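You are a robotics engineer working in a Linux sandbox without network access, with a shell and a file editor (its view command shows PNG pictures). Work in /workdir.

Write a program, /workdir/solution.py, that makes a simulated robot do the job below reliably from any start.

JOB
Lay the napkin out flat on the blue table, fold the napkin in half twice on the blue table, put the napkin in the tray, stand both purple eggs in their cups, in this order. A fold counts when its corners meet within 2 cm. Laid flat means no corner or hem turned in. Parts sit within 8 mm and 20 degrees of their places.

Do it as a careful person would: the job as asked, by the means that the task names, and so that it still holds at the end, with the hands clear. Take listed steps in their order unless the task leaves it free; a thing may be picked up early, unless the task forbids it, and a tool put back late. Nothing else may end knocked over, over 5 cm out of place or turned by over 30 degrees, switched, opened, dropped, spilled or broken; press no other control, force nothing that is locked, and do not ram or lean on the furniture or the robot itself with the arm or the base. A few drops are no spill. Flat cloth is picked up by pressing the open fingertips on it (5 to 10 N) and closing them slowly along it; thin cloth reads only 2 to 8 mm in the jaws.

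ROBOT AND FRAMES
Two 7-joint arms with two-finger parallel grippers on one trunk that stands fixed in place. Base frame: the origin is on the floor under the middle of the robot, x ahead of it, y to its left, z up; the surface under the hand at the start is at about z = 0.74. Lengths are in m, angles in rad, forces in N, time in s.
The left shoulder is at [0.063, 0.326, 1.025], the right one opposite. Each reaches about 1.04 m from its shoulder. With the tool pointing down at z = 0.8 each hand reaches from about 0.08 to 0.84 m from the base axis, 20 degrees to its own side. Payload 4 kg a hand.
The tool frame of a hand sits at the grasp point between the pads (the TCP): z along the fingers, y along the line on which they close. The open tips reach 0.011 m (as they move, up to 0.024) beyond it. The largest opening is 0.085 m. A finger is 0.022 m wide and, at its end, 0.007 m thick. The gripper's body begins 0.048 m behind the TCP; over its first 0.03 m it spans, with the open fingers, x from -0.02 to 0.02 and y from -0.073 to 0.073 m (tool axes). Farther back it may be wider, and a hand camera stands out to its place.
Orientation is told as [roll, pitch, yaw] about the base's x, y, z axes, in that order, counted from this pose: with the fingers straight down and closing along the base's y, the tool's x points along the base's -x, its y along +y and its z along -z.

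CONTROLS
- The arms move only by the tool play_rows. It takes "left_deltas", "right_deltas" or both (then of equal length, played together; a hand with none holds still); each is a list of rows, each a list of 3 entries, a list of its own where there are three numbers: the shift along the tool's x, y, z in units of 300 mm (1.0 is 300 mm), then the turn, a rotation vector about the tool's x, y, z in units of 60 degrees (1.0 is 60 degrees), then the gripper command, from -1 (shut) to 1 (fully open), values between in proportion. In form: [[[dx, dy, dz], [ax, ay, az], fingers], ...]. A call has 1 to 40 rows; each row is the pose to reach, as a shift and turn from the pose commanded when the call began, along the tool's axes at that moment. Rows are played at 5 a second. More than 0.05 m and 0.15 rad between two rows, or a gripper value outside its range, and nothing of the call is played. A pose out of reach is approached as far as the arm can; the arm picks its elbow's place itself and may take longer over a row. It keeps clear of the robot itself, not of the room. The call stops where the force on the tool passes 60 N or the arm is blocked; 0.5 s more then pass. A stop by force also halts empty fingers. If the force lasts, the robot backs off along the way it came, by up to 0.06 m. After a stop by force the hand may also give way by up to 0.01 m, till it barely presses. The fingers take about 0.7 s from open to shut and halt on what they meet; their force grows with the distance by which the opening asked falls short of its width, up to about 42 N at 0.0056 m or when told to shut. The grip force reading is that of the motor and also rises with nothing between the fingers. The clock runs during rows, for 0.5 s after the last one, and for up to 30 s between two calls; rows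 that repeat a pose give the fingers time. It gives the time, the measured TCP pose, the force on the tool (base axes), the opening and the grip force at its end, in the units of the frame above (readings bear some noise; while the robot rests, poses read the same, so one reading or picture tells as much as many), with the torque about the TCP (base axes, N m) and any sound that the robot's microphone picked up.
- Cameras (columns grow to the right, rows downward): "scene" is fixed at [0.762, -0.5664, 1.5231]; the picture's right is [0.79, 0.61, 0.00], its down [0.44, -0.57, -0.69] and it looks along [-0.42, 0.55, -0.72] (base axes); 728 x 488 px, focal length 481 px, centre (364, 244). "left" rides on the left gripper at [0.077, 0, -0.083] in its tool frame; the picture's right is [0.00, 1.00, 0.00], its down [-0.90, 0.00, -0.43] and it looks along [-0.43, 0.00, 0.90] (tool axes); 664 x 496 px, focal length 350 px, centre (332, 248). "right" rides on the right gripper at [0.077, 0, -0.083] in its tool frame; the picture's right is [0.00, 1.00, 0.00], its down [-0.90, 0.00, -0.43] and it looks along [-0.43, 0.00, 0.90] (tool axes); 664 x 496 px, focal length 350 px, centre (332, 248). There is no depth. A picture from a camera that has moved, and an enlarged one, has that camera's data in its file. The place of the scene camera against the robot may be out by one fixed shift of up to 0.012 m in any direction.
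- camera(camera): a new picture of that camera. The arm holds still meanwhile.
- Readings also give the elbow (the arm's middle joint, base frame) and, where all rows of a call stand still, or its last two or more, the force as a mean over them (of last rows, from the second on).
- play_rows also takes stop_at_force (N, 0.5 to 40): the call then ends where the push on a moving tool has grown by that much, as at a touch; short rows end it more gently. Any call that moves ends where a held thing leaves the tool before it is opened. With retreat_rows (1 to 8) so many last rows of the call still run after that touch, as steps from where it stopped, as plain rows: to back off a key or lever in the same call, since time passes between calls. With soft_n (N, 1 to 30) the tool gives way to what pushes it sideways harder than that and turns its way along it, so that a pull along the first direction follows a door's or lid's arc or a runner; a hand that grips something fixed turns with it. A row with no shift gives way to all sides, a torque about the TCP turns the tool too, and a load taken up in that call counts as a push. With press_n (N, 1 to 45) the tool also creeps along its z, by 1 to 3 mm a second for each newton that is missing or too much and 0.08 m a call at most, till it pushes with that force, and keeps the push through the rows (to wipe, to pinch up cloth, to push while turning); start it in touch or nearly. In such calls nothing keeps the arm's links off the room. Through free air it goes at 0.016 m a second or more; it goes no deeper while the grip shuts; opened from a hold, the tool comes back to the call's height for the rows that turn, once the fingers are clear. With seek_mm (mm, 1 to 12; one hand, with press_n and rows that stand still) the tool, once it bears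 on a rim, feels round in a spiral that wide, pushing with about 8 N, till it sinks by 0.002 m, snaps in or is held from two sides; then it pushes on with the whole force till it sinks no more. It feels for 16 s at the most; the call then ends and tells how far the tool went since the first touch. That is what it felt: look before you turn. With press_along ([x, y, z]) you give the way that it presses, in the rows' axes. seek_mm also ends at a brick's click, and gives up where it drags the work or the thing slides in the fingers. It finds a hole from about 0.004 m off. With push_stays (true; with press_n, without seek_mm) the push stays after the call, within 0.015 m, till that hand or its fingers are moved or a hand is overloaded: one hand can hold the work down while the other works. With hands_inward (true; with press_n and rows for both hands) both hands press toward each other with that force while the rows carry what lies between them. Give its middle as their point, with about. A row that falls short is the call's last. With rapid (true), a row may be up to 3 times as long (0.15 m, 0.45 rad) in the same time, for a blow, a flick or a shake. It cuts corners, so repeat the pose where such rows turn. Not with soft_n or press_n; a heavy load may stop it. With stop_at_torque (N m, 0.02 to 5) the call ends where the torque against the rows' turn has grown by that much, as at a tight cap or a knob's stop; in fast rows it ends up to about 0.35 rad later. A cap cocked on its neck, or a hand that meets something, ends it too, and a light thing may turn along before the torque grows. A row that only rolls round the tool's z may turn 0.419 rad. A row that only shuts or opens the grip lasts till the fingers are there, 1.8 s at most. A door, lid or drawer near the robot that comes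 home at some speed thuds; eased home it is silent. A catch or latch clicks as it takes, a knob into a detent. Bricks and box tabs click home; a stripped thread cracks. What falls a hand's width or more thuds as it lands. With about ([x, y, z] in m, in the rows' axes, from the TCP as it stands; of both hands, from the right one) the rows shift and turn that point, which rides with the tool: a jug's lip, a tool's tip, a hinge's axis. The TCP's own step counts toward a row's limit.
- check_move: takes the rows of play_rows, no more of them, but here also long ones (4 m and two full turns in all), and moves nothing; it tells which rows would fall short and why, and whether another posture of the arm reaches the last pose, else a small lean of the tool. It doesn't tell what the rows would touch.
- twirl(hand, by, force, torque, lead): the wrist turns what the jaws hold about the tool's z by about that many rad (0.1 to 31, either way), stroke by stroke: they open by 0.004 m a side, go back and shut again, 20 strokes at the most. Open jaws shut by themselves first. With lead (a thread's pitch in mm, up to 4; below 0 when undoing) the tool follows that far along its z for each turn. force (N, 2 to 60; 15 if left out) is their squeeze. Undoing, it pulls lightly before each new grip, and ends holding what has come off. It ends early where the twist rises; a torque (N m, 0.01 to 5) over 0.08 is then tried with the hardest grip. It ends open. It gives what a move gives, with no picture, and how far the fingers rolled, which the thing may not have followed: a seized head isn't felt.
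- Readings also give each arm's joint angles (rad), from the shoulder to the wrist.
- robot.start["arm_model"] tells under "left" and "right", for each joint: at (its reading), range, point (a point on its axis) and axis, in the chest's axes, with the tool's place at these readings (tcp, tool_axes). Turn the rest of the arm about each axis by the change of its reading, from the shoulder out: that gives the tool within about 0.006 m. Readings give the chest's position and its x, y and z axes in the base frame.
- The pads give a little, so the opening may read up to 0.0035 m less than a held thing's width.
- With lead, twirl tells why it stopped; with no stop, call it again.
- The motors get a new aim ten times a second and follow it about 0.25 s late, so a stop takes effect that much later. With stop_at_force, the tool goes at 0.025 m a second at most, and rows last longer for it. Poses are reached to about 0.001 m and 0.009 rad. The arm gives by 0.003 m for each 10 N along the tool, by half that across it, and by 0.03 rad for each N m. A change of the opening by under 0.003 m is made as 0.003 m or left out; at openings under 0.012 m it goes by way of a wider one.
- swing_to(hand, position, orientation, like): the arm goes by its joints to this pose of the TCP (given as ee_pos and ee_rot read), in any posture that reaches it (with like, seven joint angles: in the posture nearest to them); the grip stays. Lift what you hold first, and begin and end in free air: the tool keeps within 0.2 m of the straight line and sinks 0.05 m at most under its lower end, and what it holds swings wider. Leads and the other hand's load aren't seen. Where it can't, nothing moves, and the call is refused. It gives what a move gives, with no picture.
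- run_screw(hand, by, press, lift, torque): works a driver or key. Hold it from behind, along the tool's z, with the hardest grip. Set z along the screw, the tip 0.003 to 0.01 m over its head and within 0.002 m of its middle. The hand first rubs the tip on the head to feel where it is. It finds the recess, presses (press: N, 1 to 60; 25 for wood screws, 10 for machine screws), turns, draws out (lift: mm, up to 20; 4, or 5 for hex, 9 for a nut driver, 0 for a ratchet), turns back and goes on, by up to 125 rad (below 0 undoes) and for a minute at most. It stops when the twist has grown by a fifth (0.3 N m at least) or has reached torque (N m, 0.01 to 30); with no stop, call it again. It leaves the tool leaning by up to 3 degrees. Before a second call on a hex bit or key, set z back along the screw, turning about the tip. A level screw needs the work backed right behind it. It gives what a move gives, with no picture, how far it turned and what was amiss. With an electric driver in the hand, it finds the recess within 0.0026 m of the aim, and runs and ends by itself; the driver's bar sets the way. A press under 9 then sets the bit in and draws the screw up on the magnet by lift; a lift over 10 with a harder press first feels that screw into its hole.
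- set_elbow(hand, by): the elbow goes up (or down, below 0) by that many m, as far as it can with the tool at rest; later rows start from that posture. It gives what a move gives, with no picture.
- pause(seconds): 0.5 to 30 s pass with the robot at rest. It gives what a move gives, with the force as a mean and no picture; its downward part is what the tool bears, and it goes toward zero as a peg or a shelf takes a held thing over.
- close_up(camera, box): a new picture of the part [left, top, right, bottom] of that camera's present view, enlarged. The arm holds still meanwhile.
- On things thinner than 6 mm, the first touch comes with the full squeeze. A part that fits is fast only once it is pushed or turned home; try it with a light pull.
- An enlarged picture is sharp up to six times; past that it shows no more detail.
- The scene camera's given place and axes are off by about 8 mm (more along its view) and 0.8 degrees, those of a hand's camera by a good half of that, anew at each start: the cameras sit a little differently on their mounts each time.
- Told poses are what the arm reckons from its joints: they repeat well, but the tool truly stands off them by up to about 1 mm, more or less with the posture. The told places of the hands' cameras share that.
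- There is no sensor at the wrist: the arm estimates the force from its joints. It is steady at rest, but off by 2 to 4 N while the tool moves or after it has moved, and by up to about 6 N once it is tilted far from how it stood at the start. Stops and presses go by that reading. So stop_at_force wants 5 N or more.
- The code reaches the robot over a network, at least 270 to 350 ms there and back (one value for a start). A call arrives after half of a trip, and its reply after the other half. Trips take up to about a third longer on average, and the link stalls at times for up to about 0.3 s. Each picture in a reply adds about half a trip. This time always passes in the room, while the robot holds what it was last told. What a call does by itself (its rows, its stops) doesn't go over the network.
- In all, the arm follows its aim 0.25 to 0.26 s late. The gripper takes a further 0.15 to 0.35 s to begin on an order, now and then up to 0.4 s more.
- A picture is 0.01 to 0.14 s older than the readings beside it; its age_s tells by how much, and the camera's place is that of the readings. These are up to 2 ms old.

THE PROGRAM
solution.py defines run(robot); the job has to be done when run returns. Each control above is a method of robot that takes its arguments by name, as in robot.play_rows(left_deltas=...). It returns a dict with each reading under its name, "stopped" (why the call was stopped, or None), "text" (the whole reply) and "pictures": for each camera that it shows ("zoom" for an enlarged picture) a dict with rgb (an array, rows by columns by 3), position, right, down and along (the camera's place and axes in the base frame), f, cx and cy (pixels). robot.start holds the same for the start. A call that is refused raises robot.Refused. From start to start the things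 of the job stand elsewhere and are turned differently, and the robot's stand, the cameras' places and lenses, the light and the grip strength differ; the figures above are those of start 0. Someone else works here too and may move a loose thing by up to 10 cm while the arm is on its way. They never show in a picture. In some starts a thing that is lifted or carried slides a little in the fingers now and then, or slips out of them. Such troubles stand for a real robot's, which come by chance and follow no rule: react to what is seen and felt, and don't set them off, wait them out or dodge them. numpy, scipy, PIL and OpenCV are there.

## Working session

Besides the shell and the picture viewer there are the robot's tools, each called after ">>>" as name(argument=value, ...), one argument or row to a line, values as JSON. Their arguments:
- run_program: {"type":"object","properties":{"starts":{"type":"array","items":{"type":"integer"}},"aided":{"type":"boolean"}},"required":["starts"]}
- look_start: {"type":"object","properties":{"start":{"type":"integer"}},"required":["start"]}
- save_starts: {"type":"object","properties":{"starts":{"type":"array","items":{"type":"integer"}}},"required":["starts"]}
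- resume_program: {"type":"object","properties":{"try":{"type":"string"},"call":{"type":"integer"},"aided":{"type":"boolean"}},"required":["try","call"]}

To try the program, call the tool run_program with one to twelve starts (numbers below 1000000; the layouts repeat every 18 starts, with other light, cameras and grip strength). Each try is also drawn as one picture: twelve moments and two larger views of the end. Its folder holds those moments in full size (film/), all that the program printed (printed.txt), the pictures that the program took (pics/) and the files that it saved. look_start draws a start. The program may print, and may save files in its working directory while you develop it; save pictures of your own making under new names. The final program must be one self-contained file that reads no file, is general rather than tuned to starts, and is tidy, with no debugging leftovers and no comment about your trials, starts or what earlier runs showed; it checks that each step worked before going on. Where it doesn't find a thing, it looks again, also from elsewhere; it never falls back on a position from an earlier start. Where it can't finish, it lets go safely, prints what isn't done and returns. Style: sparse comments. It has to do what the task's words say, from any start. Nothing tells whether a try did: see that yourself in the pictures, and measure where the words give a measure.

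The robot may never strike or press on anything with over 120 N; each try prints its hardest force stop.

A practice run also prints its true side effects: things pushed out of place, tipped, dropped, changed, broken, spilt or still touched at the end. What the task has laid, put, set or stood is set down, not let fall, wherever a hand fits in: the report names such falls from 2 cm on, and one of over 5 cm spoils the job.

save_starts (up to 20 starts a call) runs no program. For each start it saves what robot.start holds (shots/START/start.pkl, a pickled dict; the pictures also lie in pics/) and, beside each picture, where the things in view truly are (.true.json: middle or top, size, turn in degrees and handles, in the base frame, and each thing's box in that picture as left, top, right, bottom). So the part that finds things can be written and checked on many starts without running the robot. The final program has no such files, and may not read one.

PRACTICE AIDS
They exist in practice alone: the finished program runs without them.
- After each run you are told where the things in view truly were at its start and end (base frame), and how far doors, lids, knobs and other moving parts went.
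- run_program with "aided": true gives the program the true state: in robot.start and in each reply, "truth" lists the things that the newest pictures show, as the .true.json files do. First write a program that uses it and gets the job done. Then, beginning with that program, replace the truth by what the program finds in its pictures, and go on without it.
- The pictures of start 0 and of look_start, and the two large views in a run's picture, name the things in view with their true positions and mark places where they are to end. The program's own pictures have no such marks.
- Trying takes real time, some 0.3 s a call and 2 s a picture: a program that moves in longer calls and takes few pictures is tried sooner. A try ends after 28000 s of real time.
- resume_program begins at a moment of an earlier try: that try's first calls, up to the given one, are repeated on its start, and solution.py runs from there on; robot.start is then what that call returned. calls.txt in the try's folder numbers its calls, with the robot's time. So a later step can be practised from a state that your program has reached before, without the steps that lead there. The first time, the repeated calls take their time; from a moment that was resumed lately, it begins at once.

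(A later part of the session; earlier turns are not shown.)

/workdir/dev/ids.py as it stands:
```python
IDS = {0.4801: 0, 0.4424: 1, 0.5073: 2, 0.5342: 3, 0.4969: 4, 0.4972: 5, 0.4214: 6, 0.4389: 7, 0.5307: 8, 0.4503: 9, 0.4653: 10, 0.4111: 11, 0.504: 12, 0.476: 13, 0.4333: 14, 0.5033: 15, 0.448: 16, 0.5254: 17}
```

```bash
cd /workdir/dev; ls; cat build.sh; cat core.py
```

```text
base.py
build.sh
core.py
crop.py
cy.py
dbg.py
dv.py
e1.py
e10.py
e11.py
e12.py
e2.py
e3.py
e4.py
e5.py
e6.py
e7.py
e8.py
e9.py
ids.py
job.py
m1.py
mock.py
mont.py
stack.py
t1.py
t2.py
t3.py
t4.py
t5.py
tail.py
tops.py
util.py
vis.py
vis0.py
#!/bin/bash
cd /workdir/dev; cat core.py vis.py job.py ids.py dbg.py $1 > ../solution.py; python -m pyflakes ../solution.py 2>/dev/null; python -c "import ast;ast.parse(open('../solution.py').read())"
import math
from collections import namedtuple

import cv2
import numpy as np
from scipy import ndimage, optimize
from scipy.spatial.transform import Rotation as Rot

PI = math.pi
HANDS = ("left", "right")
TABLE = 0.74
TIP = 0.024
OPEN = 0.085
SHOULDER = {"left": np.array([0.06, 0.33, 1.025]), "right": np.array([0.06, -0.33, 1.025])}
WRIST = 0.335
REACH = 0.705
YAWS = {"left": (0.3, 5.4), "right": (0.9, 6.0)}
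POSTURE = {"left": [0.0, 0.45, -0.5, 1.45, 0.2, 1.35, -0.4], "right": [-0.1, 0.45, -0.5, 1.45, 0.2, 1.35, -0.4]}
FLIP = np.diag([-1.0, 1.0, -1.0])
UP = np.array([0.0, 0.0, 1.0])
EYE = np.array([0.077, 0.0, -0.083 - TIP])
GAZE = np.array([-0.18, 0.0, 0.984])
ZOOM = [125, 0, 539, 310]
FINGERS = [0.24, 0.27, 0.47, 0.95], [0.5, 0.09, 0.09, 0.4]
SIDE = 0.354
CHECK = SIDE / 24
TRAY = (0.33, 0.25)
RIM = 0.76
CUP_TOP, CUP_R, CUP_GAP = 0.775, 0.0225, 0.068


DUMP, TAG = [], [""]  #D
def log(*a):  #D
    with open("log.txt", "a") as f:  #D
        print(*[np.round(x, 4).tolist() if isinstance(x, (np.ndarray, float)) else x for x in a], file=f)  #D


def unit(v):
    return np.asarray(v, float) / max(np.linalg.norm(v), 1e-9)


def dist(a, b):
    return float(np.linalg.norm(np.asarray(a) - b))


def v3(xy, z=0.0):
    return np.array([xy[0], xy[1], z], float)


def heading(a):
    return np.array([math.cos(a), math.sin(a)])


def angle(v):
    return math.atan2(v[1], v[0])


def perp(v):
    return np.array([-v[1], v[0]])


def cross(a, b):
    return a[..., 0] * b[..., 1] - a[..., 1] * b[..., 0]


def wrap(a, period=2 * PI):
    return (a + period / 2) % period - period / 2


class Pose(namedtuple("Pose", "tip yaw lean width")):
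    """Place of the shut fingertips, unwrapped yaw, lean (toward the wrist, in rad) and opening."""

    @property
    def rot(self):
        return Rot.from_rotvec(v3(perp(self.lean))).as_matrix() @ Rot.from_rotvec(UP * self.yaw).as_matrix() @ FLIP

    @property
    def tcp(self):
        return self.tip - TIP * self.rot[:, 2]

    @property
    def wrist(self):
        return self.tip - WRIST * self.rot[:, 2]

    def but(self, **kw):
        return self._replace(**kw)

    def moved(self, d):
        return self._replace(tip=self.tip + d)

    def back(self, d):
        return self.moved(-d * self.rot[:, 2])


def pose(tip, yaw, width, lean=(0, 0)):
    return Pose(np.array(tip, float), float(yaw), np.array(lean, float), float(width))


def fit_yaw(hand, tip, yaw, turn=0.0, period=PI):
    """Of the equal yaws, the one that leaves the wrist most room for the turn to come."""
    mid = angle(np.asarray(tip)[:2] - SHOULDER[hand][:2]) + sum(YAWS[hand]) / 2 - turn / 2
    return mid + wrap(yaw - mid, period)


def in_reach(hand, p, way=None):
    """The pose, leaned toward the shoulder (or along a given way) as far as the reach demands."""
    to = unit((SHOULDER[hand] - p.tip)[:2])
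    way = to if way is None else way * np.sign(way @ to)
    for a in np.arange(0, 1.2, 0.01):
        q = p.but(lean=p.lean + a * way)
        if dist(q.wrist, SHOULDER[hand]) < REACH:
            return q
    return None


def reachable(hand, p):
    return in_reach(hand, p) or p


def grounded(p):
    """The pose shifted so that the low edge of the leaning fingertips meets the aim."""
    tilt = np.linalg.norm(p.lean)
    return p.moved(v3(-0.008 * unit(p.lean) * min(1, tilt / 0.15), 0.011 * math.sin(tilt)))


def aimed(hand, target, far, yaw=None, lean=(0, 0)):
    """A pose that has the target in the clear part of the hand's picture, that far from the camera."""
    to = unit((SHOULDER[hand] - target)[:2])
    for a in np.arange(0, 1.0, 0.02):
        p = pose(target, fit_yaw(hand, target, PI, 0, 2 * PI) if yaw is None else yaw, OPEN, lean + a * to)
        p = p.moved(-p.rot @ (EYE + far * GAZE))
        if dist(p.wrist, SHOULDER[hand]) < REACH:
            break
    return p


def between(a, b, step=0.045, rows=1):
    """Rows from the poses a to the poses b, each a dict by hand."""
    need = max(max((dist(a[h].tip, b[h].tip) + TIP * dist(a[h].lean, b[h].lean)) / step,
                   math.hypot(a[h].yaw - b[h].yaw, dist(a[h].lean, b[h].lean)) / 0.13) for h in b)
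    n = max(rows, math.ceil(need))
    return [{h: Pose(*(u + (v - u) * k / n for u, v in zip(a[h], b[h]))) for h in b} for k in range(1, n + 1)]


class Arms:
    def __init__(self, robot):
        self.robot, self.reply = robot, robot.start
        if "left_ee_pos" not in self.reply:  #D
            self.reply = robot.pause(seconds=0.5)  #D
        self.at, self.mount = {}, {h: np.zeros(6) for h in HANDS}
        for h in HANDS:
            w = self.width(h)
            j7 = self.reply[h + "_joint angles"][6]
            self.at[h] = pose([0, 0, 0], PI - j7 if h == "left" else PI + j7, 0 if w < 0.012 else min(w, OPEN))
            self.at[h] = self.measured(h)

    def width(self, hand):
        return self.reply[hand + "_gripper_width"]

    def force(self, hand):
        return np.array(self.reply.get(hand + "_mean force", self.reply[hand + "_wrist_force"]))

    def measured(self, hand):
        R = Rot.from_euler("xyz", self.reply[hand + "_ee_rot"]).as_matrix()
        lean = unit(R[:2, 2]) * math.acos(min(R[2, 2], 1))
        yaw = angle((Rot.from_rotvec(-v3(perp(lean))).as_matrix() @ R)[:, 0])
        old = self.at[hand]
        return pose(self.reply[hand + "_ee_pos"] - TIP * R[:, 2], old.yaw + wrap(yaw - old.yaw), old.width, lean)

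    def deltas(self, rows):
        out = {}
        for h in rows[0]:
            R, p = self.at[h].rot, self.at[h].tcp
            out[h + "_deltas"] = [[(R.T @ (r[h].tcp - p) / 0.3).tolist(),
                                   (Rot.from_matrix(R.T @ r[h].rot).as_rotvec() / (PI / 3)).tolist(),
                                   float(np.clip(2 * r[h].width / OPEN - 1, -1, 1))] for r in rows]
        return out

    def play(self, rows, **kw):
        """Plays the rows; tells whether the hands arrived."""
        while rows:
            n = next((i for i, r in enumerate(rows[:40]) if any(abs(r[h].yaw - self.at[h].yaw) > 2.2 for h in r)), 40)
            part, rows = rows[:n], rows[n:]
            self.reply = self.robot.play_rows(**self.deltas(part), **kw)
            for ln in self.reply["text"].split("\n"):  #D
                if not ln.startswith(("time", "left_", "right_", "chest", "left joints", "right joints", "stops so far")):  #D
                    log("   !", self.reply["time"], ln[:200])  #D
            short = bool(self.reply["stopped"]) or "out of reach" in self.reply["text"]
            for h, p in part[-1].items():
                self.at[h] = p
                real = self.measured(h)
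                if short or "press_n" in kw or dist(real.tip, p.tip) > 0.008:
                    self.at[h] = real
            if self.reply["stopped"] or any(dist(self.at[h].tip, p.tip) > 0.015 for h, p in part[-1].items()) and short:
                return False
            if rows:
                rows = between(self.at, rows[0]) + rows[1:]
        return True

    def route(self, *legs):
        """Rows through the legs, each a dict of poses by hand, or that with a step and a least number of rows."""
        rows, now = [], self.at
        for leg in legs:
            goal, *pace = leg if isinstance(leg, tuple) else (leg,)
            rows += between(now, goal, *pace)
            now = goal
        return rows

    def go(self, *legs, **kw):
        return self.play(self.route(*legs), **kw)

    def travel(self, goals, *then, height=0.85):
        """Up, across and down to the goals."""
        up = {h: reachable(h, self.at[h].but(tip=v3(self.at[h].tip, max(self.at[h].tip[2], height)))) for h in goals}
        over = {h: reachable(h, p.but(tip=v3(p.tip, max(p.tip[2], height)))) for h, p in goals.items()}
        return self.go(*[leg for leg, end in ((up, self.at), (over, goals))
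                         if any(dist(leg[h].tip, end[h].tip) > 1e-6 for h in goals)], goals, *then)

    def shot(self, hand):
        self.seen = self.robot.close_up(camera=hand, box=ZOOM)
        pic = dict(self.seen["pictures"]["zoom"], open=self.width(hand) > 0.08)
        DUMP.append(dict(hand=hand, time=self.reply["time"], mount=self.mount[hand], truth=self.seen.get("truth"), open=pic["open"], tag=TAG[0]))  #D
        return corrected(pic, self.mount[hand])

    def swing(self, hand, p):
        rpy = Rot.from_matrix(p.rot @ FLIP).as_euler("xyz")
        try:
            self.reply = self.robot.swing_to(hand=hand, position=p.tcp.tolist(), orientation=rpy.tolist(), like=POSTURE[hand])
        except self.robot.Refused as e:
            log("refused", hand, str(e))  #D
            return self.go({hand: p})
        self.at[hand] = p.but(width=self.at[hand].width)
        self.at[hand] = self.measured(hand)
        log("swing", hand, self.reply["time"], self.reply[hand + "_joint angles"], self.reply["stopped"])  #D


def nap(reply):  #D
    return next((t for t in reply.get("truth", []) if t["name"] == "napkin"), None)  #D
```

```bash
cd /workdir/dev; cat vis.py
```

```text
def project(pic, pts):
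    d = np.asarray(pts, float) - pic["position"]
    w = np.maximum(d @ pic["along"], 1e-6)
    return np.stack([d @ pic["right"] / w * pic["f"] + pic["cx"] - 0.5,
                     d @ pic["down"] / w * pic["f"] + pic["cy"] - 0.5], -1)


def onto(pic, uv, z):
    u, v = (np.asarray(uv, float) + 0.5 - [pic["cx"], pic["cy"]]).T / pic["f"]
    ray = np.multiply.outer(u, pic["right"]) + np.multiply.outer(v, pic["down"]) + pic["along"]
    return pic["position"][:2] + ray[..., :2] * (z - pic["position"][2]) / ray[..., 2:]


def corrected(pic, mount):
    told = np.stack([pic["right"], pic["down"], pic["along"]], 1)
    right, down, along = (told @ Rot.from_rotvec(mount[:3]).as_matrix()).T
    return dict(pic, position=pic["position"] + told @ mount[3:], right=right, down=down, along=along)


class Plan:
    """A hand camera's picture laid onto a level plane; rows run along x, columns along y."""

    def __init__(self, pic, lo, hi, z, res=0.001):
        self.lo, self.res = np.array(lo, float), res
        self.grid = np.stack(np.meshgrid(np.arange(lo[0], hi[0], res), np.arange(lo[1], hi[1], res), indexing="ij"), -1)
        u, v = project(pic, np.insert(self.grid, 2, z, -1)).astype(np.float32).transpose(2, 0, 1)
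        self.rgb = cv2.remap(pic["rgb"], u, v, cv2.INTER_LINEAR).astype(np.float32)
        rows, cols = pic["rgb"].shape[:2]
        fingers = np.interp(abs(u - pic["cx"]) / pic["f"], *FINGERS) if pic.get("open", True) else 0.05
        self.seen = (u > 0) & (v > 0) & (u < cols - 1) & (v < rows - 1) & ((v - pic["cy"]) / pic["f"] < fingers)
        r, _, b = cv2.GaussianBlur(self.rgb, (0, 0), 0.7).transpose(2, 0, 1)
        self.warm = (r - b) / (r + b + 8)

    def xy(self, rc):
        return self.lo + np.asarray(rc, float) * self.res

    def at(self, img, xy):
        rc = ((np.asarray(xy) - self.lo) / self.res).astype(np.float32).reshape(1, -1, 2)
        return cv2.remap(img.astype(np.float32), rc[..., 1], rc[..., 0], cv2.INTER_LINEAR).reshape(np.shape(xy)[:-1])

    def disc(self, across):
        n = int(across / self.res) | 1
        return cv2.getStructuringElement(cv2.MORPH_ELLIPSE, (n, n))

    def opened(self, mask, across):
        return cv2.morphologyEx(mask.astype(np.uint8), cv2.MORPH_OPEN, self.disc(across)) > 0

    def blobs(self, mask, least):
        n, labels, stats, _ = cv2.connectedComponentsWithStats(mask.astype(np.uint8))
        return [labels == i for i in sorted(range(1, n), key=lambda i: -stats[i, 4]) if stats[i, 4] * self.res ** 2 > least]


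def find_tray(pic):
    """Middle of the tray and the direction of its long side."""
    plan = Plan(pic, (0.1, -0.6), (0.9, 0.3), RIM, 0.002)
    wood = plan.seen & (plan.warm > 0.15) & (plan.rgb[..., 0] > plan.rgb[..., 1])
    for blob in plan.blobs(plan.opened(wood, 0.03), 0.04):
        box = cv2.boxPoints(cv2.minAreaRect(plan.grid[blob].astype(np.float32))).astype(float)
        short, long = sorted((box[1] - box[0], box[2] - box[1]), key=np.linalg.norm)
        if dist([np.linalg.norm(long), np.linalg.norm(short)], TRAY) < 0.03:
            return box.mean(0), unit(long) * np.sign(long[0])
    return None


def find_cups(pic, near, within):
    """Middles of the two cups' rims, the left one first."""
    plan = Plan(pic, near - within - 0.07, near + within + 0.07, CUP_TOP)
    blue = np.log(cv2.GaussianBlur(plan.rgb[..., 2], (0, 0), 0.8) + 10)
    ways = np.array([heading(a) for a in np.arange(32) * PI / 16])

    def ring(way, r):
        return np.roll(blue, tuple(np.rint(-way * r / plan.res).astype(int)), (0, 1))

    score = sum(np.clip(ring(w, CUP_R) - np.maximum(ring(w, CUP_R - 0.004), ring(w, CUP_R + 0.004)), -0.05, 0.1) for w in ways) / 32
    score[cv2.erode(plan.seen.astype(np.uint8), plan.disc(0.056), borderValue=0) == 0] = 0
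    peaks = np.argwhere((score == ndimage.maximum_filter(score, 15)) & (score > 0.015))
    pairs = [(p, q) for p in peaks for q in peaks if p[1] > q[1] and abs(dist(p, q) * plan.res - CUP_GAP) < 0.006]
    if not pairs:
        return None
    cups = plan.xy(max(pairs, key=lambda pq: min(score[tuple(pq[0])], score[tuple(pq[1])])))
    radii = CUP_R + np.arange(-0.003, 0.003, 0.0001)
    for k in (0, 1):
        ridge = sum(w * plan.at(blue, cups[k] + ways[:, None] * (radii + d)[:, None]) for w, d in ((2, 0), (-1, 0.003), (-1, -0.003)))
        rim = cups[k] + ways * radii[ridge.argmax(1), None]
        cups[k] = optimize.least_squares(lambda c: np.linalg.norm(rim - c[:2], axis=1) - c[2], [*cups[k], CUP_R],
                                         loss="soft_l1", f_scale=0.0003).x[:2]
    return cups


def calibrate(views):
    """Mount errors of the hand cameras from views (hand, picture, the cups in it); also the cups and the misfit."""
    pixels = [project(pic, np.insert(cups, 2, CUP_TOP, 1)) for _, pic, cups in views]

    def misfit(x):
        mount, cups = dict(zip(HANDS, x[:12].reshape(2, 6))), x[12:].reshape(2, 2)
        off = [onto(corrected(pic, mount[h]), uv, CUP_TOP) - cups for (h, pic, _), uv in zip(views, pixels)]
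        return np.concatenate([np.ravel([(d.mean(0) / 0.001, (d[0] - d[1]) / 0.0004) for d in off]),
                               x[:12] / np.tile([0.015] * 3 + [0.008] * 3, 2)])

    fit = optimize.least_squares(misfit, np.r_[np.zeros(12), views[-1][2].ravel()], loss="soft_l1", x_scale=0.01)
    return dict(zip(HANDS, fit.x[:12].reshape(2, 6))), fit.x[12:].reshape(2, 2), abs(fit.fun[:-12]).max()


def fit_line(pts):
    middle = pts.mean(0)
    _, s, axes = np.linalg.svd(pts - middle, full_matrices=False)
    return middle, axes[0], s[1] / math.sqrt(len(pts))


Corner = namedtuple("Corner", "p a b kind match")


class Cloth:
    """The napkin's outline in a plan, anticlockwise, a point to the millimetre."""

    def __init__(self, plan, mask, known):
        self.plan, self.mask = plan, mask
        self.area = mask.sum() * plan.res ** 2
        self.middle = plan.grid[mask].mean(0)
        line = max(cv2.findContours(mask.astype(np.uint8), cv2.RETR_EXTERNAL, cv2.CHAIN_APPROX_NONE)[0], key=len)
        line = ndimage.gaussian_filter1d(plan.xy(line[:, 0, ::-1]), 1.0, axis=0, mode="wrap")
        line = np.vstack([line, line[:1]])
        run = np.r_[0, np.cumsum(np.linalg.norm(np.diff(line, axis=0), axis=1))]
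        line = np.stack([np.interp(np.arange(0, run[-1], 0.001), run, k) for k in line.T], -1)
        self.line = line if cross(line, np.roll(line, -1, 0)).sum() > 0 else line[::-1]
        self.true = plan.at(cv2.erode(known.astype(np.uint8), plan.disc(0.008), borderValue=0), self.line) > 0.99
        self.whole = self.true.mean() > 0.995

    def weave(self, p, a, b, n):
        """How well n by n checks start at this corner, and how many of its two hem stripes are yellow."""
        g = (np.arange(3 * n) + 0.5) / 3
        best = (-1, 0)
        for scale in (0.92, 1.0, 1.1):
            v = self.plan.at(self.plan.warm, p + scale * CHECK * (g[:, None, None] * a + g[:, None] * b))
            for i, j in ((0, 0), (0, 1), (1, 0), (1, 1)):
                model = np.array([0, 0.33, 1])[((g.astype(int) + i) % 2)[:, None] + (g.astype(int) + j) % 2]
                best = max(best, (float(unit((v - v.mean()).ravel()) @ unit((model - model.mean()).ravel())), i + j))
        return best

    def points(self):
        """The outline's pointed places, the likeliest true corners first."""
        c, n = self.line, len(self.line)
        a, b = np.roll(c, -14, 0) - c, np.roll(c, 14, 0) - c
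        turn = np.arctan2(cross(a, b), (a * b).sum(1)) % (2 * PI)
        found = []
        for i in np.flatnonzero((turn == ndimage.minimum_filter1d(turn, 21, mode="wrap")) & (turn < 2.3)):
            sides = [(i + s * np.arange(3, 26)) % n for s in (1, -1)]
            (m, a, bend_a), (k, b, bend_b) = (fit_line(c[s]) for s in sides)
            a, b = a * np.sign(a @ (m - c[i])), b * np.sign(b @ (k - c[i]))
            if cross(a, b) > 0.5 and self.true[sides].all():
                p = m + a * cross(k - m, b) / cross(a, b)
                (small, kind), (large, same) = self.weave(p, a, b, 2), self.weave(p, a, b, 3)
                self.raw = getattr(self, "raw", []) + [(p, kind, small, large * (kind == same), a @ b, max(bend_a, bend_b), dist(p, c[i]))]  #D
                faults = 0.6 * max(abs(a @ b) - 0.2, 0) + 200 * max(bend_a, bend_b, 0.0006) - 0.12 + 60 * max(dist(p, c[i]) - 0.003, 0)
                found.append(Corner(p, a, b, kind, 0.7 * small + 0.3 * large * (kind == same) - faults))
        return sorted(found, key=lambda k: -k.match)


def find_cloth(plan, known, near=None):
    """The checked cloth among the warm-coloured patches of the known part of the plan."""
    known = known & plan.seen
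    if known.mean() < 0.1:
        return None
    table = np.percentile(plan.warm[known], 10)
    checks = abs(plan.warm - cv2.blur(plan.warm, plan.disc(0.03).shape)) > 0.08
    yellow = (plan.rgb[..., 1] > 1.4 * plan.rgb[..., 2]) & (plan.rgb[..., 0] > plan.rgb[..., 1])
    blobs = plan.blobs(plan.opened(known & (plan.warm > table + 0.17), 0.003), 0.001)
    blobs = [b for b in blobs if checks[b].mean() > 0.2 and yellow[b].mean() > 0.08]
    if near is not None:
        blobs.sort(key=lambda b: np.linalg.norm(plan.grid[b] - near, axis=1).min())
    return Cloth(plan, ndimage.binary_fill_holes(blobs[0]), known) if blobs else None
```

```bash
cd /workdir/dev; cat job.py; cat dbg.py; cat ids.py | head -20; cat e11.py; cat e12.py
```

```text
class GiveUp(Exception):
    pass


Grip = namedtuple("Grip", "pose inward")
SIGN = {"left": 1, "right": -1}
OTHER = {"left": "right", "right": "left"}
CLOTH_Z = TABLE + 0.001
HELD = 0.0008
BITE = 0.038


def edge_grip(hand, hem, inward):
    """One finger on the table just outside the hem, the other on the cloth."""
    width = VAR["bite"] + 0.006
    tip = v3(hem + inward * (VAR["bite"] - width / 2), CLOTH_Z)
    yaw = fit_yaw(hand, tip, angle(inward) - PI / 2)
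    p = in_reach(hand, pose(tip, yaw, width), heading(yaw))
    return Grip(grounded(p), inward) if p and np.linalg.norm(p.lean) < 0.8 else None


def corner_grip(hand, corner, along):
    """The grip at a corner that leans least and closes most nearly along the given way."""
    options = [(edge_grip(hand, corner.p + VAR["inset"] * side, inward), inward @ along)
               for inward, side in ((corner.a, corner.b), (corner.b, corner.a))]
    options = [(np.linalg.norm(g.pose.lean) - 0.6 * fit, k, g) for k, (g, fit) in enumerate(options) if g]
    return min(options)[2] if options else None


def neighbours(p, q):
    along = unit(q.p - p.p)
    straight = abs(dist(p.p, q.p) - 0.345) < 0.02 and max(p.a @ along, p.b @ along) > 0.95 > -0.95 > min(q.a @ along, q.b @ along)
    return min(p.match, q.match) > (0.3 if straight else 0.7) and (straight or abs(p.kind - q.kind) == 1)


class Job:
    def __init__(self, robot):
        self.arms = Arms(robot)

    # Looking

    def survey(self):
        """Finds the tray and the cups, and from the cups how the hand cameras really sit."""
        A = self.arms
        first = A.robot.start["pictures"]["right"]
        A.swing("right", pose([0.45, -0.28, 1.02], PI, OPEN))
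        A.swing("left", pose([0.45, 0.26, 1.02], PI, OPEN))
        for aim in ((0.48, -0.18), (0.58, -0.18), (0.38, -0.18), (0.48, -0.35), (0.48, 0.0)):
            A.travel({"right": aimed("right", v3(aim, RIM), 0.68, lean=(-0.3, 0))})
            wide = A.shot("right")
            tray = find_tray(wide)
            cups = tray and find_cups(wide, tray[0], 0.15)
            if cups is not None:
                break
        else:
            raise GiveUp("the tray with the cups was not found")
        for _ in range(3):
            views = []
            for hand in ("right", "left"):
                if hand == "left":
                    A.travel({"right": pose([0.4, cups[0, 1] - 0.4, 1.0], PI - 0.5, OPEN)})
                straight = angle(cups[0] - SHOULDER[hand][:2]) + PI
                for far, turn, aside in ((0.45, 0, 0.13), (0.45, 0, -0.13), (0.4, 1.2, 0), (0.2, 1.2, 0), (0.2, -1.2, 0), (0.4, -1.2, 0)):
                    yaw = straight + turn
                    A.travel({hand: aimed(hand, v3(cups.mean(0) + aside * perp(heading(yaw)), CUP_TOP), far, yaw)})
                    pic = A.shot(hand)
                    seen = find_cups(pic, cups.mean(0), 0.04)
                    log("cups", hand, far, seen)  #D
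                    if seen is not None:
                        views.append((hand, pic, seen))
            A.travel({"left": pose([0.45, cups[0, 1] + 0.4, 1.05], PI, OPEN)})
            if all(sum(v[0] == h for v in views) >= 4 for h in HANDS):
                mount, cups, misfit = calibrate(views)
                log("calib", A.reply["time"], mount["left"], mount["right"], cups, float(misfit))  #D
                if misfit < 5:
                    break
        else:
            raise GiveUp("the hand cameras could not be checked on the cups")
        A.mount, self.cups = mount, cups
        self.tray, self.tray_way = find_tray(corrected(wide, mount["right"])) or tray
        log("tray", self.tray, self.tray_way)  #D
        self.edge = self.tray[0] - 0.195
        self.site = np.array([self.edge + 0.235, self.tray[1] + 0.37])

    def cloth_in(self, pic, lo, hi, near=None):
        plan = Plan(pic, lo, hi, CLOTH_Z)
        off = plan.grid - self.tray
        in_tray = (abs(off @ self.tray_way) < TRAY[0] / 2 + 0.02) & (abs(off @ perp(self.tray_way)) < TRAY[1] / 2 + 0.02)
        return find_cloth(plan, ~in_tray & (plan.grid[..., 0] > self.edge + 0.005) & (off[..., 1] < 0.735), near)

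    def rest(self, hand):
        y = self.site[1] + (0.35 if hand == "left" else -0.42)
        return pose([0.42, y, 1.0], fit_yaw(hand, [0.42, y], PI, 0, 2 * PI), OPEN)

    def overview(self, aim=None, hand="left", busy=False):
        """The whole napkin from above; with busy, the other hand stays where it is."""
        A = self.arms
        aim, cloth = self.site if aim is None else aim, None
        for elsewhere in ((0.15, 0), (0, 0.2), (0, -0.2), (-0.1, 0)):
            goals = {hand: aimed(hand, v3(aim, TABLE), 0.66, lean=(-0.3, 0))}
            A.travel(goals if busy else {**goals, OTHER[hand]: self.rest(OTHER[hand])})
            cloth = self.cloth_in(A.shot(hand), aim - 0.35, aim + 0.35)
            report("overview", A, cloth)  #D
            if cloth and (cloth.whole or busy or dist(cloth.middle, aim) < 0.03):
                break
            aim = cloth.middle if cloth else self.site + elsewhere
        if not cloth:
            raise GiveUp("the napkin was not found")
        return cloth

    def corners_close_up(self, grips, corners):
        """The corners again, each seen from just over its grip."""
        A = self.arms
        if not A.travel({h: aimed(h, v3(k.p + 0.015 * (k.a + k.b), TABLE), 0.21, grips[h].pose.yaw, grips[h].pose.lean)
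                         for h, k in corners.items()}):
            return None
        fresh = {}
        for h, k in corners.items():
            cloth = self.cloth_in(A.shot(h), k.p - 0.09, k.p + 0.09, k.p)
            same = [c for c in cloth.points() if dist(c.p, k.p) < 0.015] if cloth else []
            report("close", A, cloth, k)  #D
            if not same:
                return None
            fresh[h] = same[0]
        return fresh

    # Handling cloth

    def pinch(self, grips):
        """Presses the open fingertips down and sweeps the outer finger in; tells whether every hand holds cloth."""
        A = self.arms
        if not A.travel({h: g.pose.back(0.07) for h, g in grips.items()},
                        ({h: g.pose.back(0.005) for h, g in grips.items()}, 0.03), height=0.8):
            return False
        now = dict(A.at)
        A.play([{h: now[h].but(width=now[h].width * f).moved(v3(g.inward) * now[h].width / 2 * (1 - f)) for h, g in grips.items()}
                for f in (1, 1, 1, 1, 1, 0.87, 0.74, 0.61, 0.48, 0.35, 0, 0, 0)], press_n=7)
        log("  pinch", A.reply["time"], [(h, np.round(A.at[h].lean, 2).tolist(), round(A.at[h].yaw, 2), A.width(h)) for h in grips])  #D
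        return all(A.width(h) > HELD for h in grips)

    def carry(self, *legs):
        """Goes through the legs, also after one hand has lost the cloth; tells whether all hands still hold it."""
        A = self.arms
        hands = list(legs[0][0])
        rows = A.route(*legs)
        for _ in range(4):
            if A.play(rows) or "left the tool" not in (A.reply["stopped"] or ""):
                break
            log("  lost", [A.width(h) for h in hands])  #D
            if all(A.width(h) < HELD for h in hands):
                break
            i = min(range(len(rows)), key=lambda i: dist(rows[i][hands[0]].tip, A.at[hands[0]].tip))
            rows = between(A.at, rows[i]) + rows[i + 1:]
        return not A.reply["stopped"] and all(A.width(h) > HELD for h in hands)

    def let_go(self, hands=HANDS, width=0.05):
        A = self.arms
        if any(A.at[h].tip[2] > 0.78 and HELD < A.width(h) < 0.02 for h in hands):
            A.go(({h: reachable(h, A.at[h].but(tip=v3(A.at[h].tip, 0.775))) for h in hands}, 0.025))
        now = {h: A.at[h].but(width=max(width, A.at[h].width)) for h in hands}
        A.play([now] * 3 + between(now, {h: p.back(0.06) for h, p in now.items()}, 0.025))

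    def take_corners(self, corners, along):
        """Pinches a corner with each given hand."""
        grips = {h: corner_grip(h, k, along[h]) for h, k in corners.items()}
        corners = all(grips.values()) and self.corners_close_up(grips, corners)
        if not corners:
            return False
        grips = {h: corner_grip(h, k, along[h]) for h, k in corners.items()}
        return all(grips.values()) and self.pinch(grips)

    def take_pair(self, cloth):
        """Takes two neighbouring corners at once; gives the grips' span and the way to lay the napkin."""
        points = cloth.points()
        pairs = [(p.match + q.match - abs(p.p[0] - q.p[0]) - 0.3 * (p.p[0] + q.p[0]), p, q) for p in points for q in points
                 if neighbours(p, q) and p.p[1] - q.p[1] > (0.03 if p.p[0] < q.p[0] else 0.1) and dist(p.p, q.p) > 0.2]
        if not pairs:
            return None
        _, p, q = max(pairs, key=lambda pair: pair[0])
        along = unit(q.p - p.p)
        if not self.take_corners({"left": p, "right": q}, {"left": along, "right": -along}):
            return None
        return SIDE - 2 * VAR["bite"], 1 if cloth.area < 0.07 else np.sign((p.p - cloth.middle) @ perp(along))

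    def take_in_turn(self, corner):
        """Draws the napkin out by one corner, then takes a neighbouring corner or else the widest place."""
        A = self.arms
        if not self.take_corners({"left": corner}, {"left": np.array([0, -1])}):
            return None

        def at(dx, dy, z):
            return {"left": reachable("left", pose(v3(self.site + (dx, dy), z), PI, 0))}

        if not self.carry(({"left": reachable("left", A.at["left"].moved(0.08 * UP))}, 0.02), (at(0.05, -0.05, 1.2), 0.04),
                          (at(0.05, -0.13, 1.14), 0.03), (at(-0.01, 0.22, 0.77), 0.025)):
            return None
        cloth = self.overview(self.site + (0.03, -0.08), "right", busy=True)
        held = A.at["left"].tip[:2]
        for k in cloth.points():
            if k.match > 0.7 and 0.24 < dist(k.p, held) < SIDE + 0.01 and abs(k.kind - corner.kind) == 1:
                if self.take_corners({"right": k}, {"right": unit(held - k.p)}):
                    return dist(A.at["left"].tip, A.at["right"].tip), 1
                self.let_go(["right"])
                break
        axis = unit(cloth.middle - held)
        far = np.linalg.norm(cloth.line - held, axis=1)
        wide = abs((cloth.line - held) @ perp(axis)) * (cloth.true & (far > 0.24) & (far < 0.4))
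        for i in np.argsort(-wide)[:200:10]:
            inward = unit(perp(cloth.line[(i + 15) % len(far)] - cloth.line[i - 15]))
            grip = edge_grip("right", cloth.line[i], inward)
            if grip and wide[i] > 0:
                log("  widest", cloth.line[i], inward)  #D
                return self.pinch({"right": grip}) and (dist(A.at["left"].tip, A.at["right"].tip), 1)
        return None

    def spread(self, span, way):
        """Hangs the napkin from both hands and lays it down, trailing, along x or against it."""
        A = self.arms
        end = self.site[0] + way * (SIDE / 2 - VAR["inset"])

        def at(x, z):
            row = {h: pose([x, self.site[1] + SIGN[h] * (span / 2 - VAR["slack"]), z], PI, 0) for h in HANDS}
            return {h: grounded(in_reach(h, p, heading(PI)) or reachable(h, p)) for h, p in row.items()}

        held = self.carry(({h: reachable(h, A.at[h].moved(0.06 * UP)) for h in HANDS}, 0.02), (at(end - way * 0.30, 1.12), 0.04),
                          (at(end - way * 0.37, 1.11), 0.02), (at(end - way * 0.03, 0.77), 0.025), (at(end, TABLE + 0.004), 0.012))
        log("  laid", A.reply["time"], way, held, [A.width(h) for h in HANDS])  #D
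        if held:
            now = dict(A.at)
            w = VAR["w"]
            A.play([{h: now[h].but(width=w * f).moved([0, SIGN[h] * w / 2 * f, 0]) for h in HANDS}
                    for f in [0] * 4 + list(np.linspace(0.15, 1, 9)) + [1]], **({"press_n": VAR["press"]} if VAR["press"] else {}))

    def flatten(self):
        aim = self.site + (0.08, 0)
        for attempt in range(7):
            cloth = self.overview(aim)
            aim = None
            if attempt == 6:
                break
            VAR.update(VARIANTS[(SID[0] * 5 + attempt) % len(VARIANTS)])  #D
            log("CYCLE", attempt, f"{cloth.area / SIDE ** 2:.2f}", *VAR.values())  #D
            hold = self.take_pair(cloth)
            if not hold and not any(self.arms.at[h].width == 0 for h in HANDS) and cloth.points():
                self.arms.travel({"right": self.rest("right")})
                hold = self.take_in_turn(max(cloth.points(), key=lambda k: k.match))
            if hold:
                self.spread(*hold)
            self.let_go()


VAR, SID = {}, [0]
VARIANTS = [dict(bite=bite, inset=inset, press=press, w=w, slack=0.003) for inset in (0.016, 0.009) for press, w in ((6, 0.085), (0, 0.06))
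            for bite in (0.0355, 0.0375, 0.0395)]


def report(tag, A, cloth, k=None):
    T = nap(A.seen)
    c = np.array(T["own_corners"]) if T else np.zeros((4, 3))
    out = []
    for q in (cloth.points() if cloth else []):
        j = int(np.argmin(np.linalg.norm(c[:, :2] - q.p, axis=1)))
        if (q.match > 0.55 or dist(c[j, :2], q.p) < 0.008) and (k is None or dist(k.p, q.p) < 0.03):
            d = np.round((q.p - c[j, :2]) * 1000).astype(int)
            out.append(f"c{j}k{q.kind}:{q.match:.2f}({d[0]},{d[1]})")
    if tag == "close":
        return log("  close", *out)
    log(tag, A.reply["time"], T and T["lies_open"], "top", T and T["top_z"], [round(dist(c[i], c[i - 1]) * 1000) for i in range(4)],
        cloth and f"area {cloth.area / SIDE ** 2:.3f} {'' if cloth.whole else 'CUT'}", *out)


def run(robot):
    import traceback, pickle
    SID[0] = IDS[min(IDS, key=lambda k: abs(k - robot.start.get("left_ee_pos", [0])[0]))]
    try:
        main(robot)
    except Exception:
        log("CRASH", traceback.format_exc())
    pickle.dump(DUMP, open("dump.pkl", "wb"))
IDS = {0.4801: 0, 0.4424: 1, 0.5073: 2, 0.5342: 3, 0.4969: 4, 0.4972: 5, 0.4214: 6, 0.4389: 7, 0.5307: 8, 0.4503: 9, 0.4653: 10, 0.4111: 11, 0.504: 12, 0.476: 13, 0.4333: 14, 0.5033: 15, 0.448: 16, 0.5254: 17}


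def main(robot):
    J = Job(robot); A = J.arms
    sid = SID[0]
    tray = [t for t in robot.start["truth"] if t["name"] == "breakfast tray"][0]["top"]
    J.tray, J.tray_way, J.edge = np.array(tray[:2]), np.array([1.0, 0]), tray[0] - 0.195
    J.site = np.array([max(J.edge + 0.04, 0.31) + SIDE / 2, tray[1] + 0.37])
    A.swing("right", pose([0.45, -0.28, 1.02], PI, OPEN))
    A.swing("left", pose([0.45, 0.26, 1.02], PI, OPEN))
    T = nap(robot.start); c = np.array(T["own_corners"])[:, :2]
    ks, way = (2, 3), 1
    kinds = [("A", 0.003, 6), ("C", 0.003, 6), ("D", 0.003, 6), ("A", -0.001, 6), ("E", 0.003, 6), ("A", 0.001, 0), ("C", 0.0, 6)]
    for cyc in range(8):
        kind, slack, press = ("E", 0.006, 6) if cyc == 0 else kinds[(sid * 3 + cyc) % 7]
        grips, fin = {}, {}
        for i, (h, k) in enumerate(zip(HANDS, ks)):
            e = unit(c[ks[1 - i]] - c[k]); cen = np.array(T["centre"][:2]); d = perp(e) * np.sign(perp(e) @ (cen - c[k]))
            if kind == "A":
                inward, fin[h], outer, inner, base = d, np.array([-way, 0.0]), -0.006, 0.0365, c[k] + 0.016 * e
                half, deep = SIDE / 2 - 0.016, 0.0365
            else:
                inward, fin[h], base = unit(cen - c[k]) if cyc == 0 else unit(e + d), unit([-way, -SIGN[h]]), c[k]
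                outer, inner = {"C": (-0.005, 0.052), "D": (0.02, 0.07), "E": (0.007, 0.052)}[kind]
                half, deep = SIDE / 2 - inner * 0.707, inner * 0.707
            tip = v3(base + inward * (outer + inner) / 2, CLOTH_Z)
            turn = wrap(angle(fin[h]) - angle(inward))
            yaw = fit_yaw(h, tip, angle(inward) - PI / 2, turn)
            p = pose(tip, yaw, inner - outer)
            q = in_reach(h, p, heading(yaw))
            grips[h] = Grip(grounded(q if q and np.linalg.norm(q.lean) < 0.8 else reachable(h, p)), inward)
            fin[h] = (fin[h], yaw + turn)
        log("CYCLE", cyc, 0, kind, slack, press)
        ok = J.pinch(grips)
        if not ok:
            again = [h for h in HANDS if A.width(h) < HELD]
            A.play([{h: A.at[h].but(width=grips[h].pose.width).moved(0.012 * UP) for h in again}] * 3)
            J.pinch({h: Grip(grips[h].pose.moved(v3(grips[h].inward) * 0.006), grips[h].inward) for h in again})
            ok = all(A.width(h) > HELD for h in HANDS)
        if ok:
            end = J.site[0] + way * (SIDE / 2 - deep)

            def at(x, z):
                row = {h: pose([x, J.site[1] + SIGN[h] * (half - slack), z], fin[h][1], 0) for h in HANDS}
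                low = {h: in_reach(h, p, heading(p.yaw)) if z < 0.8 else None for h, p in row.items()}
                return {h: grounded(low[h] if low[h] and np.linalg.norm(low[h].lean) < 0.8 else reachable(h, p)) for h, p in row.items()}

            top = at(end - way * 0.39, 1.12)
            held = J.carry(({h: reachable(h, A.at[h].moved(0.06 * UP)) for h in HANDS}, 0.02), (at(end - way * 0.25, 1.13), 0.04),
                           (top, 0.02), (top, 1, 4), (at(end - way * 0.025, 0.765), 0.025), (at(end, TABLE + 0.004), 0.012))
            log("  laid", A.reply["time"], way, held, [A.width(h) for h in HANDS])
            if held:
                now = dict(A.at)
                A.play([{h: now[h].but(width=OPEN * f).moved(-v3(fin[h][0]) * OPEN / 2 * f) for h in HANDS}
                        for f in [0] * 4 + list(np.linspace(0.15, 1, 9)) + [1]], **({"press_n": press} if press else {}))
        J.let_go()
        TAG[0] = f"{kind} {slack} {press} w{way}" + ("" if ok else " FAIL")
        A.travel({"left": aimed("left", v3(J.site, TABLE), 0.66, lean=(-0.3, 0)), "right": J.rest("right")})
        A.shot("left"); T = nap(A.seen); c = np.array(T["own_corners"])[:, :2]
        log("overview", A.reply["time"], T["lies_open"])
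        if ok and T["lies_open"] > 0.6:
            way = -way
            ks = (1, 0) if ks == (2, 3) else (2, 3)


def main(robot):
    J = Job(robot); A = J.arms
    for l, r in (((0.7, 0.4), (0.4, 0.38)), ((0.4, 0.05), (0.7, 0.03)), ((0.7, 0.05), (0.4, 0.03)), ((0.4, 0.25), (0.7, 0.25)), ((0.5, 0.1), (0.5, 0.0)), ((0.5, 0.3), (0.5, 0.0))):
        goal = {h: reachable(h, pose(v3(p, 0.76), fit_yaw(h, p, PI, 0, 2 * PI), 0.05)) for h, p in zip(HANDS, (l, r))}
        mid = {h: p.moved(0.1 * UP) for h, p in goal.items()}
        rep = robot.check_move(**A.deltas([mid, goal]))
        log(l, r, list(rep.keys()), rep["text"])
    now = dict(A.at)
    up = {h: p.moved(0.2 * UP) for h, p in now.items()}
    A.go((up, 0.02))
    log([A.force(h) for h in HANDS], dist(A.at["left"].tip, A.at["right"].tip))
    way = unit(A.at["left"].tip - A.at["right"].tip)
    A.go(({h: A.at[h].moved(SIGN[h] * way * 0.08) for h in HANDS}, 0.005), stop_at_force=6)
    log([A.force(h) for h in HANDS], dist(A.at["left"].tip, A.at["right"].tip), [A.width(h) for h in HANDS])
```

```bash
cd /workdir/dev; ./build.sh e12.py; cat ../runs/018_start0/calls.txt | head -12; ls ../runs | tail -12
```

```text
1 8.7 s swing_to
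2 16.9 s swing_to
3 20.6 s play_rows
4 24.1 s play_rows
5 33.0 s play_rows
6 36.2 s play_rows
7 39.9 s play_rows
8 41.9 s play_rows
9 45.8 s play_rows
10 46.2 s close_up
11 51.1 s play_rows
12 52.8 s play_rows
017_start2
017_start4
017_start8
017_start9
018_start0
018_start12
018_start14
018_start16
018_start3
018_start5
018_start6
018_start7
```

>>> resume_program(
  try="018_start0",
  call=4,
  aided=true,
)

```text
start 0: the program ran to its end; ended at 34 s after 8 calls; force stops 0; side effects: napkin is still touched; picture: runs/019_start0/film.png
truly, at the start (base frame, m): napkin middle [0.569, 0.157, 0.756], its own corners [[0.532, 0.149, 0.741], [0.465, 0.186, 0.754], [0.565, 0.277, 0.741], [0.7, 0.075, 0.741]], 31% lying open; blue table top [0.597, 0.298, 0.74], turned 90.0 degrees; breakfast tray top [0.452, -0.18, 0.745], turned -90.0 degrees; purple egg middle [0.382, -0.395, 0.775], turned 90.0 degrees; purple egg middle [0.45, -0.395, 0.775], turned 90.0 degrees; tray middle [0.452, -0.18, 0.75], turned -90.0 degrees; double egg cup middle [0.575, -0.18, 0.76], turned 90.0 degrees; drying stand middle [0.416, -0.395, 0.747], turned 180.0 degrees; green iced cake middle [0.417, 0.5, 0.752], turned -175.0 degrees
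truly, at the end (base frame, m): napkin middle [0.571, 0.167, 0.826], its own corners [[0.534, 0.155, 0.741], [0.46, 0.184, 0.744], [0.518, 0.285, 0.904], [0.701, 0.049, 0.898]], 35% lying open; blue table top [0.597, 0.298, 0.74], turned 90.0 degrees; breakfast tray top [0.452, -0.18, 0.745], turned -90.0 degrees; purple egg middle [0.382, -0.395, 0.775], turned 90.0 degrees; purple egg middle [0.45, -0.395, 0.775], turned 90.0 degrees; double egg cup middle [0.575, -0.18, 0.76], turned 90.0 degrees; green iced cake middle [0.417, 0.5, 0.752], turned -175.0 degrees; tray middle [0.452, -0.18, 0.75], turned -90.0 degrees; pink cake box right back ear middle [0.538, 0.592, 0.741], turned to 0.0 degrees (shut 90.0, open 0.0); pink cake box right side middle [0.45, 0.592, 0.741], turned to 0.0 degrees (shut 90.0, open 0.0); pink cake box right lid wing middle [0.624, 0.602, 0.741], turned to 0.0 degrees (shut 90.0, open 0.0); pink cake box right front ear middle [0.36, 0.592, 0.741], turned to -0.0 degrees (shut 90.0, open 0.0)
truly, parts that move: pink cake box right side turns from 90 (shut) to 0 (open) degrees: 0 at the start, 0 to 0 on the way, 0 at the end; pink cake box right back ear turns from 90 (shut) to 0 (open) degrees: 0 at the start, 0 to 0 on the way, 0 at the end; pink cake box right lid wing turns from 90 (shut) to 0 (open) degrees: 0 at the start, 0 to 0 on the way, 0 at the end; pink cake box right front ear turns from 90 (shut) to 0 (open) degrees: -0 at the start, -0 to -0 on the way, -0 at the end
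```

```bash
cd /workdir; cat runs/019_start0/log.txt; cat runs/019_start0/calls.txt
```

```text
(0.7, 0.4) (0.4, 0.38) ['stopped', 'text', 'every row is in reach', 'truth', 'pictures'] every row is in reach
(0.4, 0.05) (0.7, 0.03) ['stopped', 'text', 'every row is in reach', 'truth', 'pictures'] every row is in reach
(0.7, 0.05) (0.4, 0.03) ['stopped', 'text', 'every row is in reach', 'truth', 'pictures'] every row is in reach
(0.4, 0.25) (0.7, 0.25) ['stopped', 'text', 'every row is in reach', 'truth', 'pictures'] every row is in reach
(0.5, 0.1) (0.5, 0.0) ['stopped', 'text', 'every row is in reach', 'truth', 'pictures'] every row is in reach
(0.5, 0.3) (0.5, 0.0) ['stopped', 'text', 'every row is in reach', 'truth', 'pictures'] every row is in reach
   ! 29.4 right hand out of reach, approached as far as the arm can: row 11 (row 11: joint 4 at its end (1 is at the shoulder); short by 0.019 m and 0.0 rad)
[array([-0.2,  0.3, -0.9]), array([ 0.7,  0.8, -0.5])] 0.1496
   ! 33.9 right hand out of reach, approached as far as the arm can: row 14 (row 14: joint 4 at its end (1 is at the shoulder); short by 0.006 m and 0.0 rad)
[array([-0.5, -0.4,  0.3]), array([-1.4,  1.1,  0.6])] 0.2756 [0.0019, 0.0019]
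1 8.7 s swing_to
2 16.9 s swing_to
3 20.6 s play_rows
4 24.1 s play_rows
5 24.5 s check_move
6 24.8 s check_move
7 25.2 s check_move
8 25.5 s check_move
9 25.9 s check_move
10 26.2 s check_move
11 29.4 s play_rows
12 33.9 s play_rows
```

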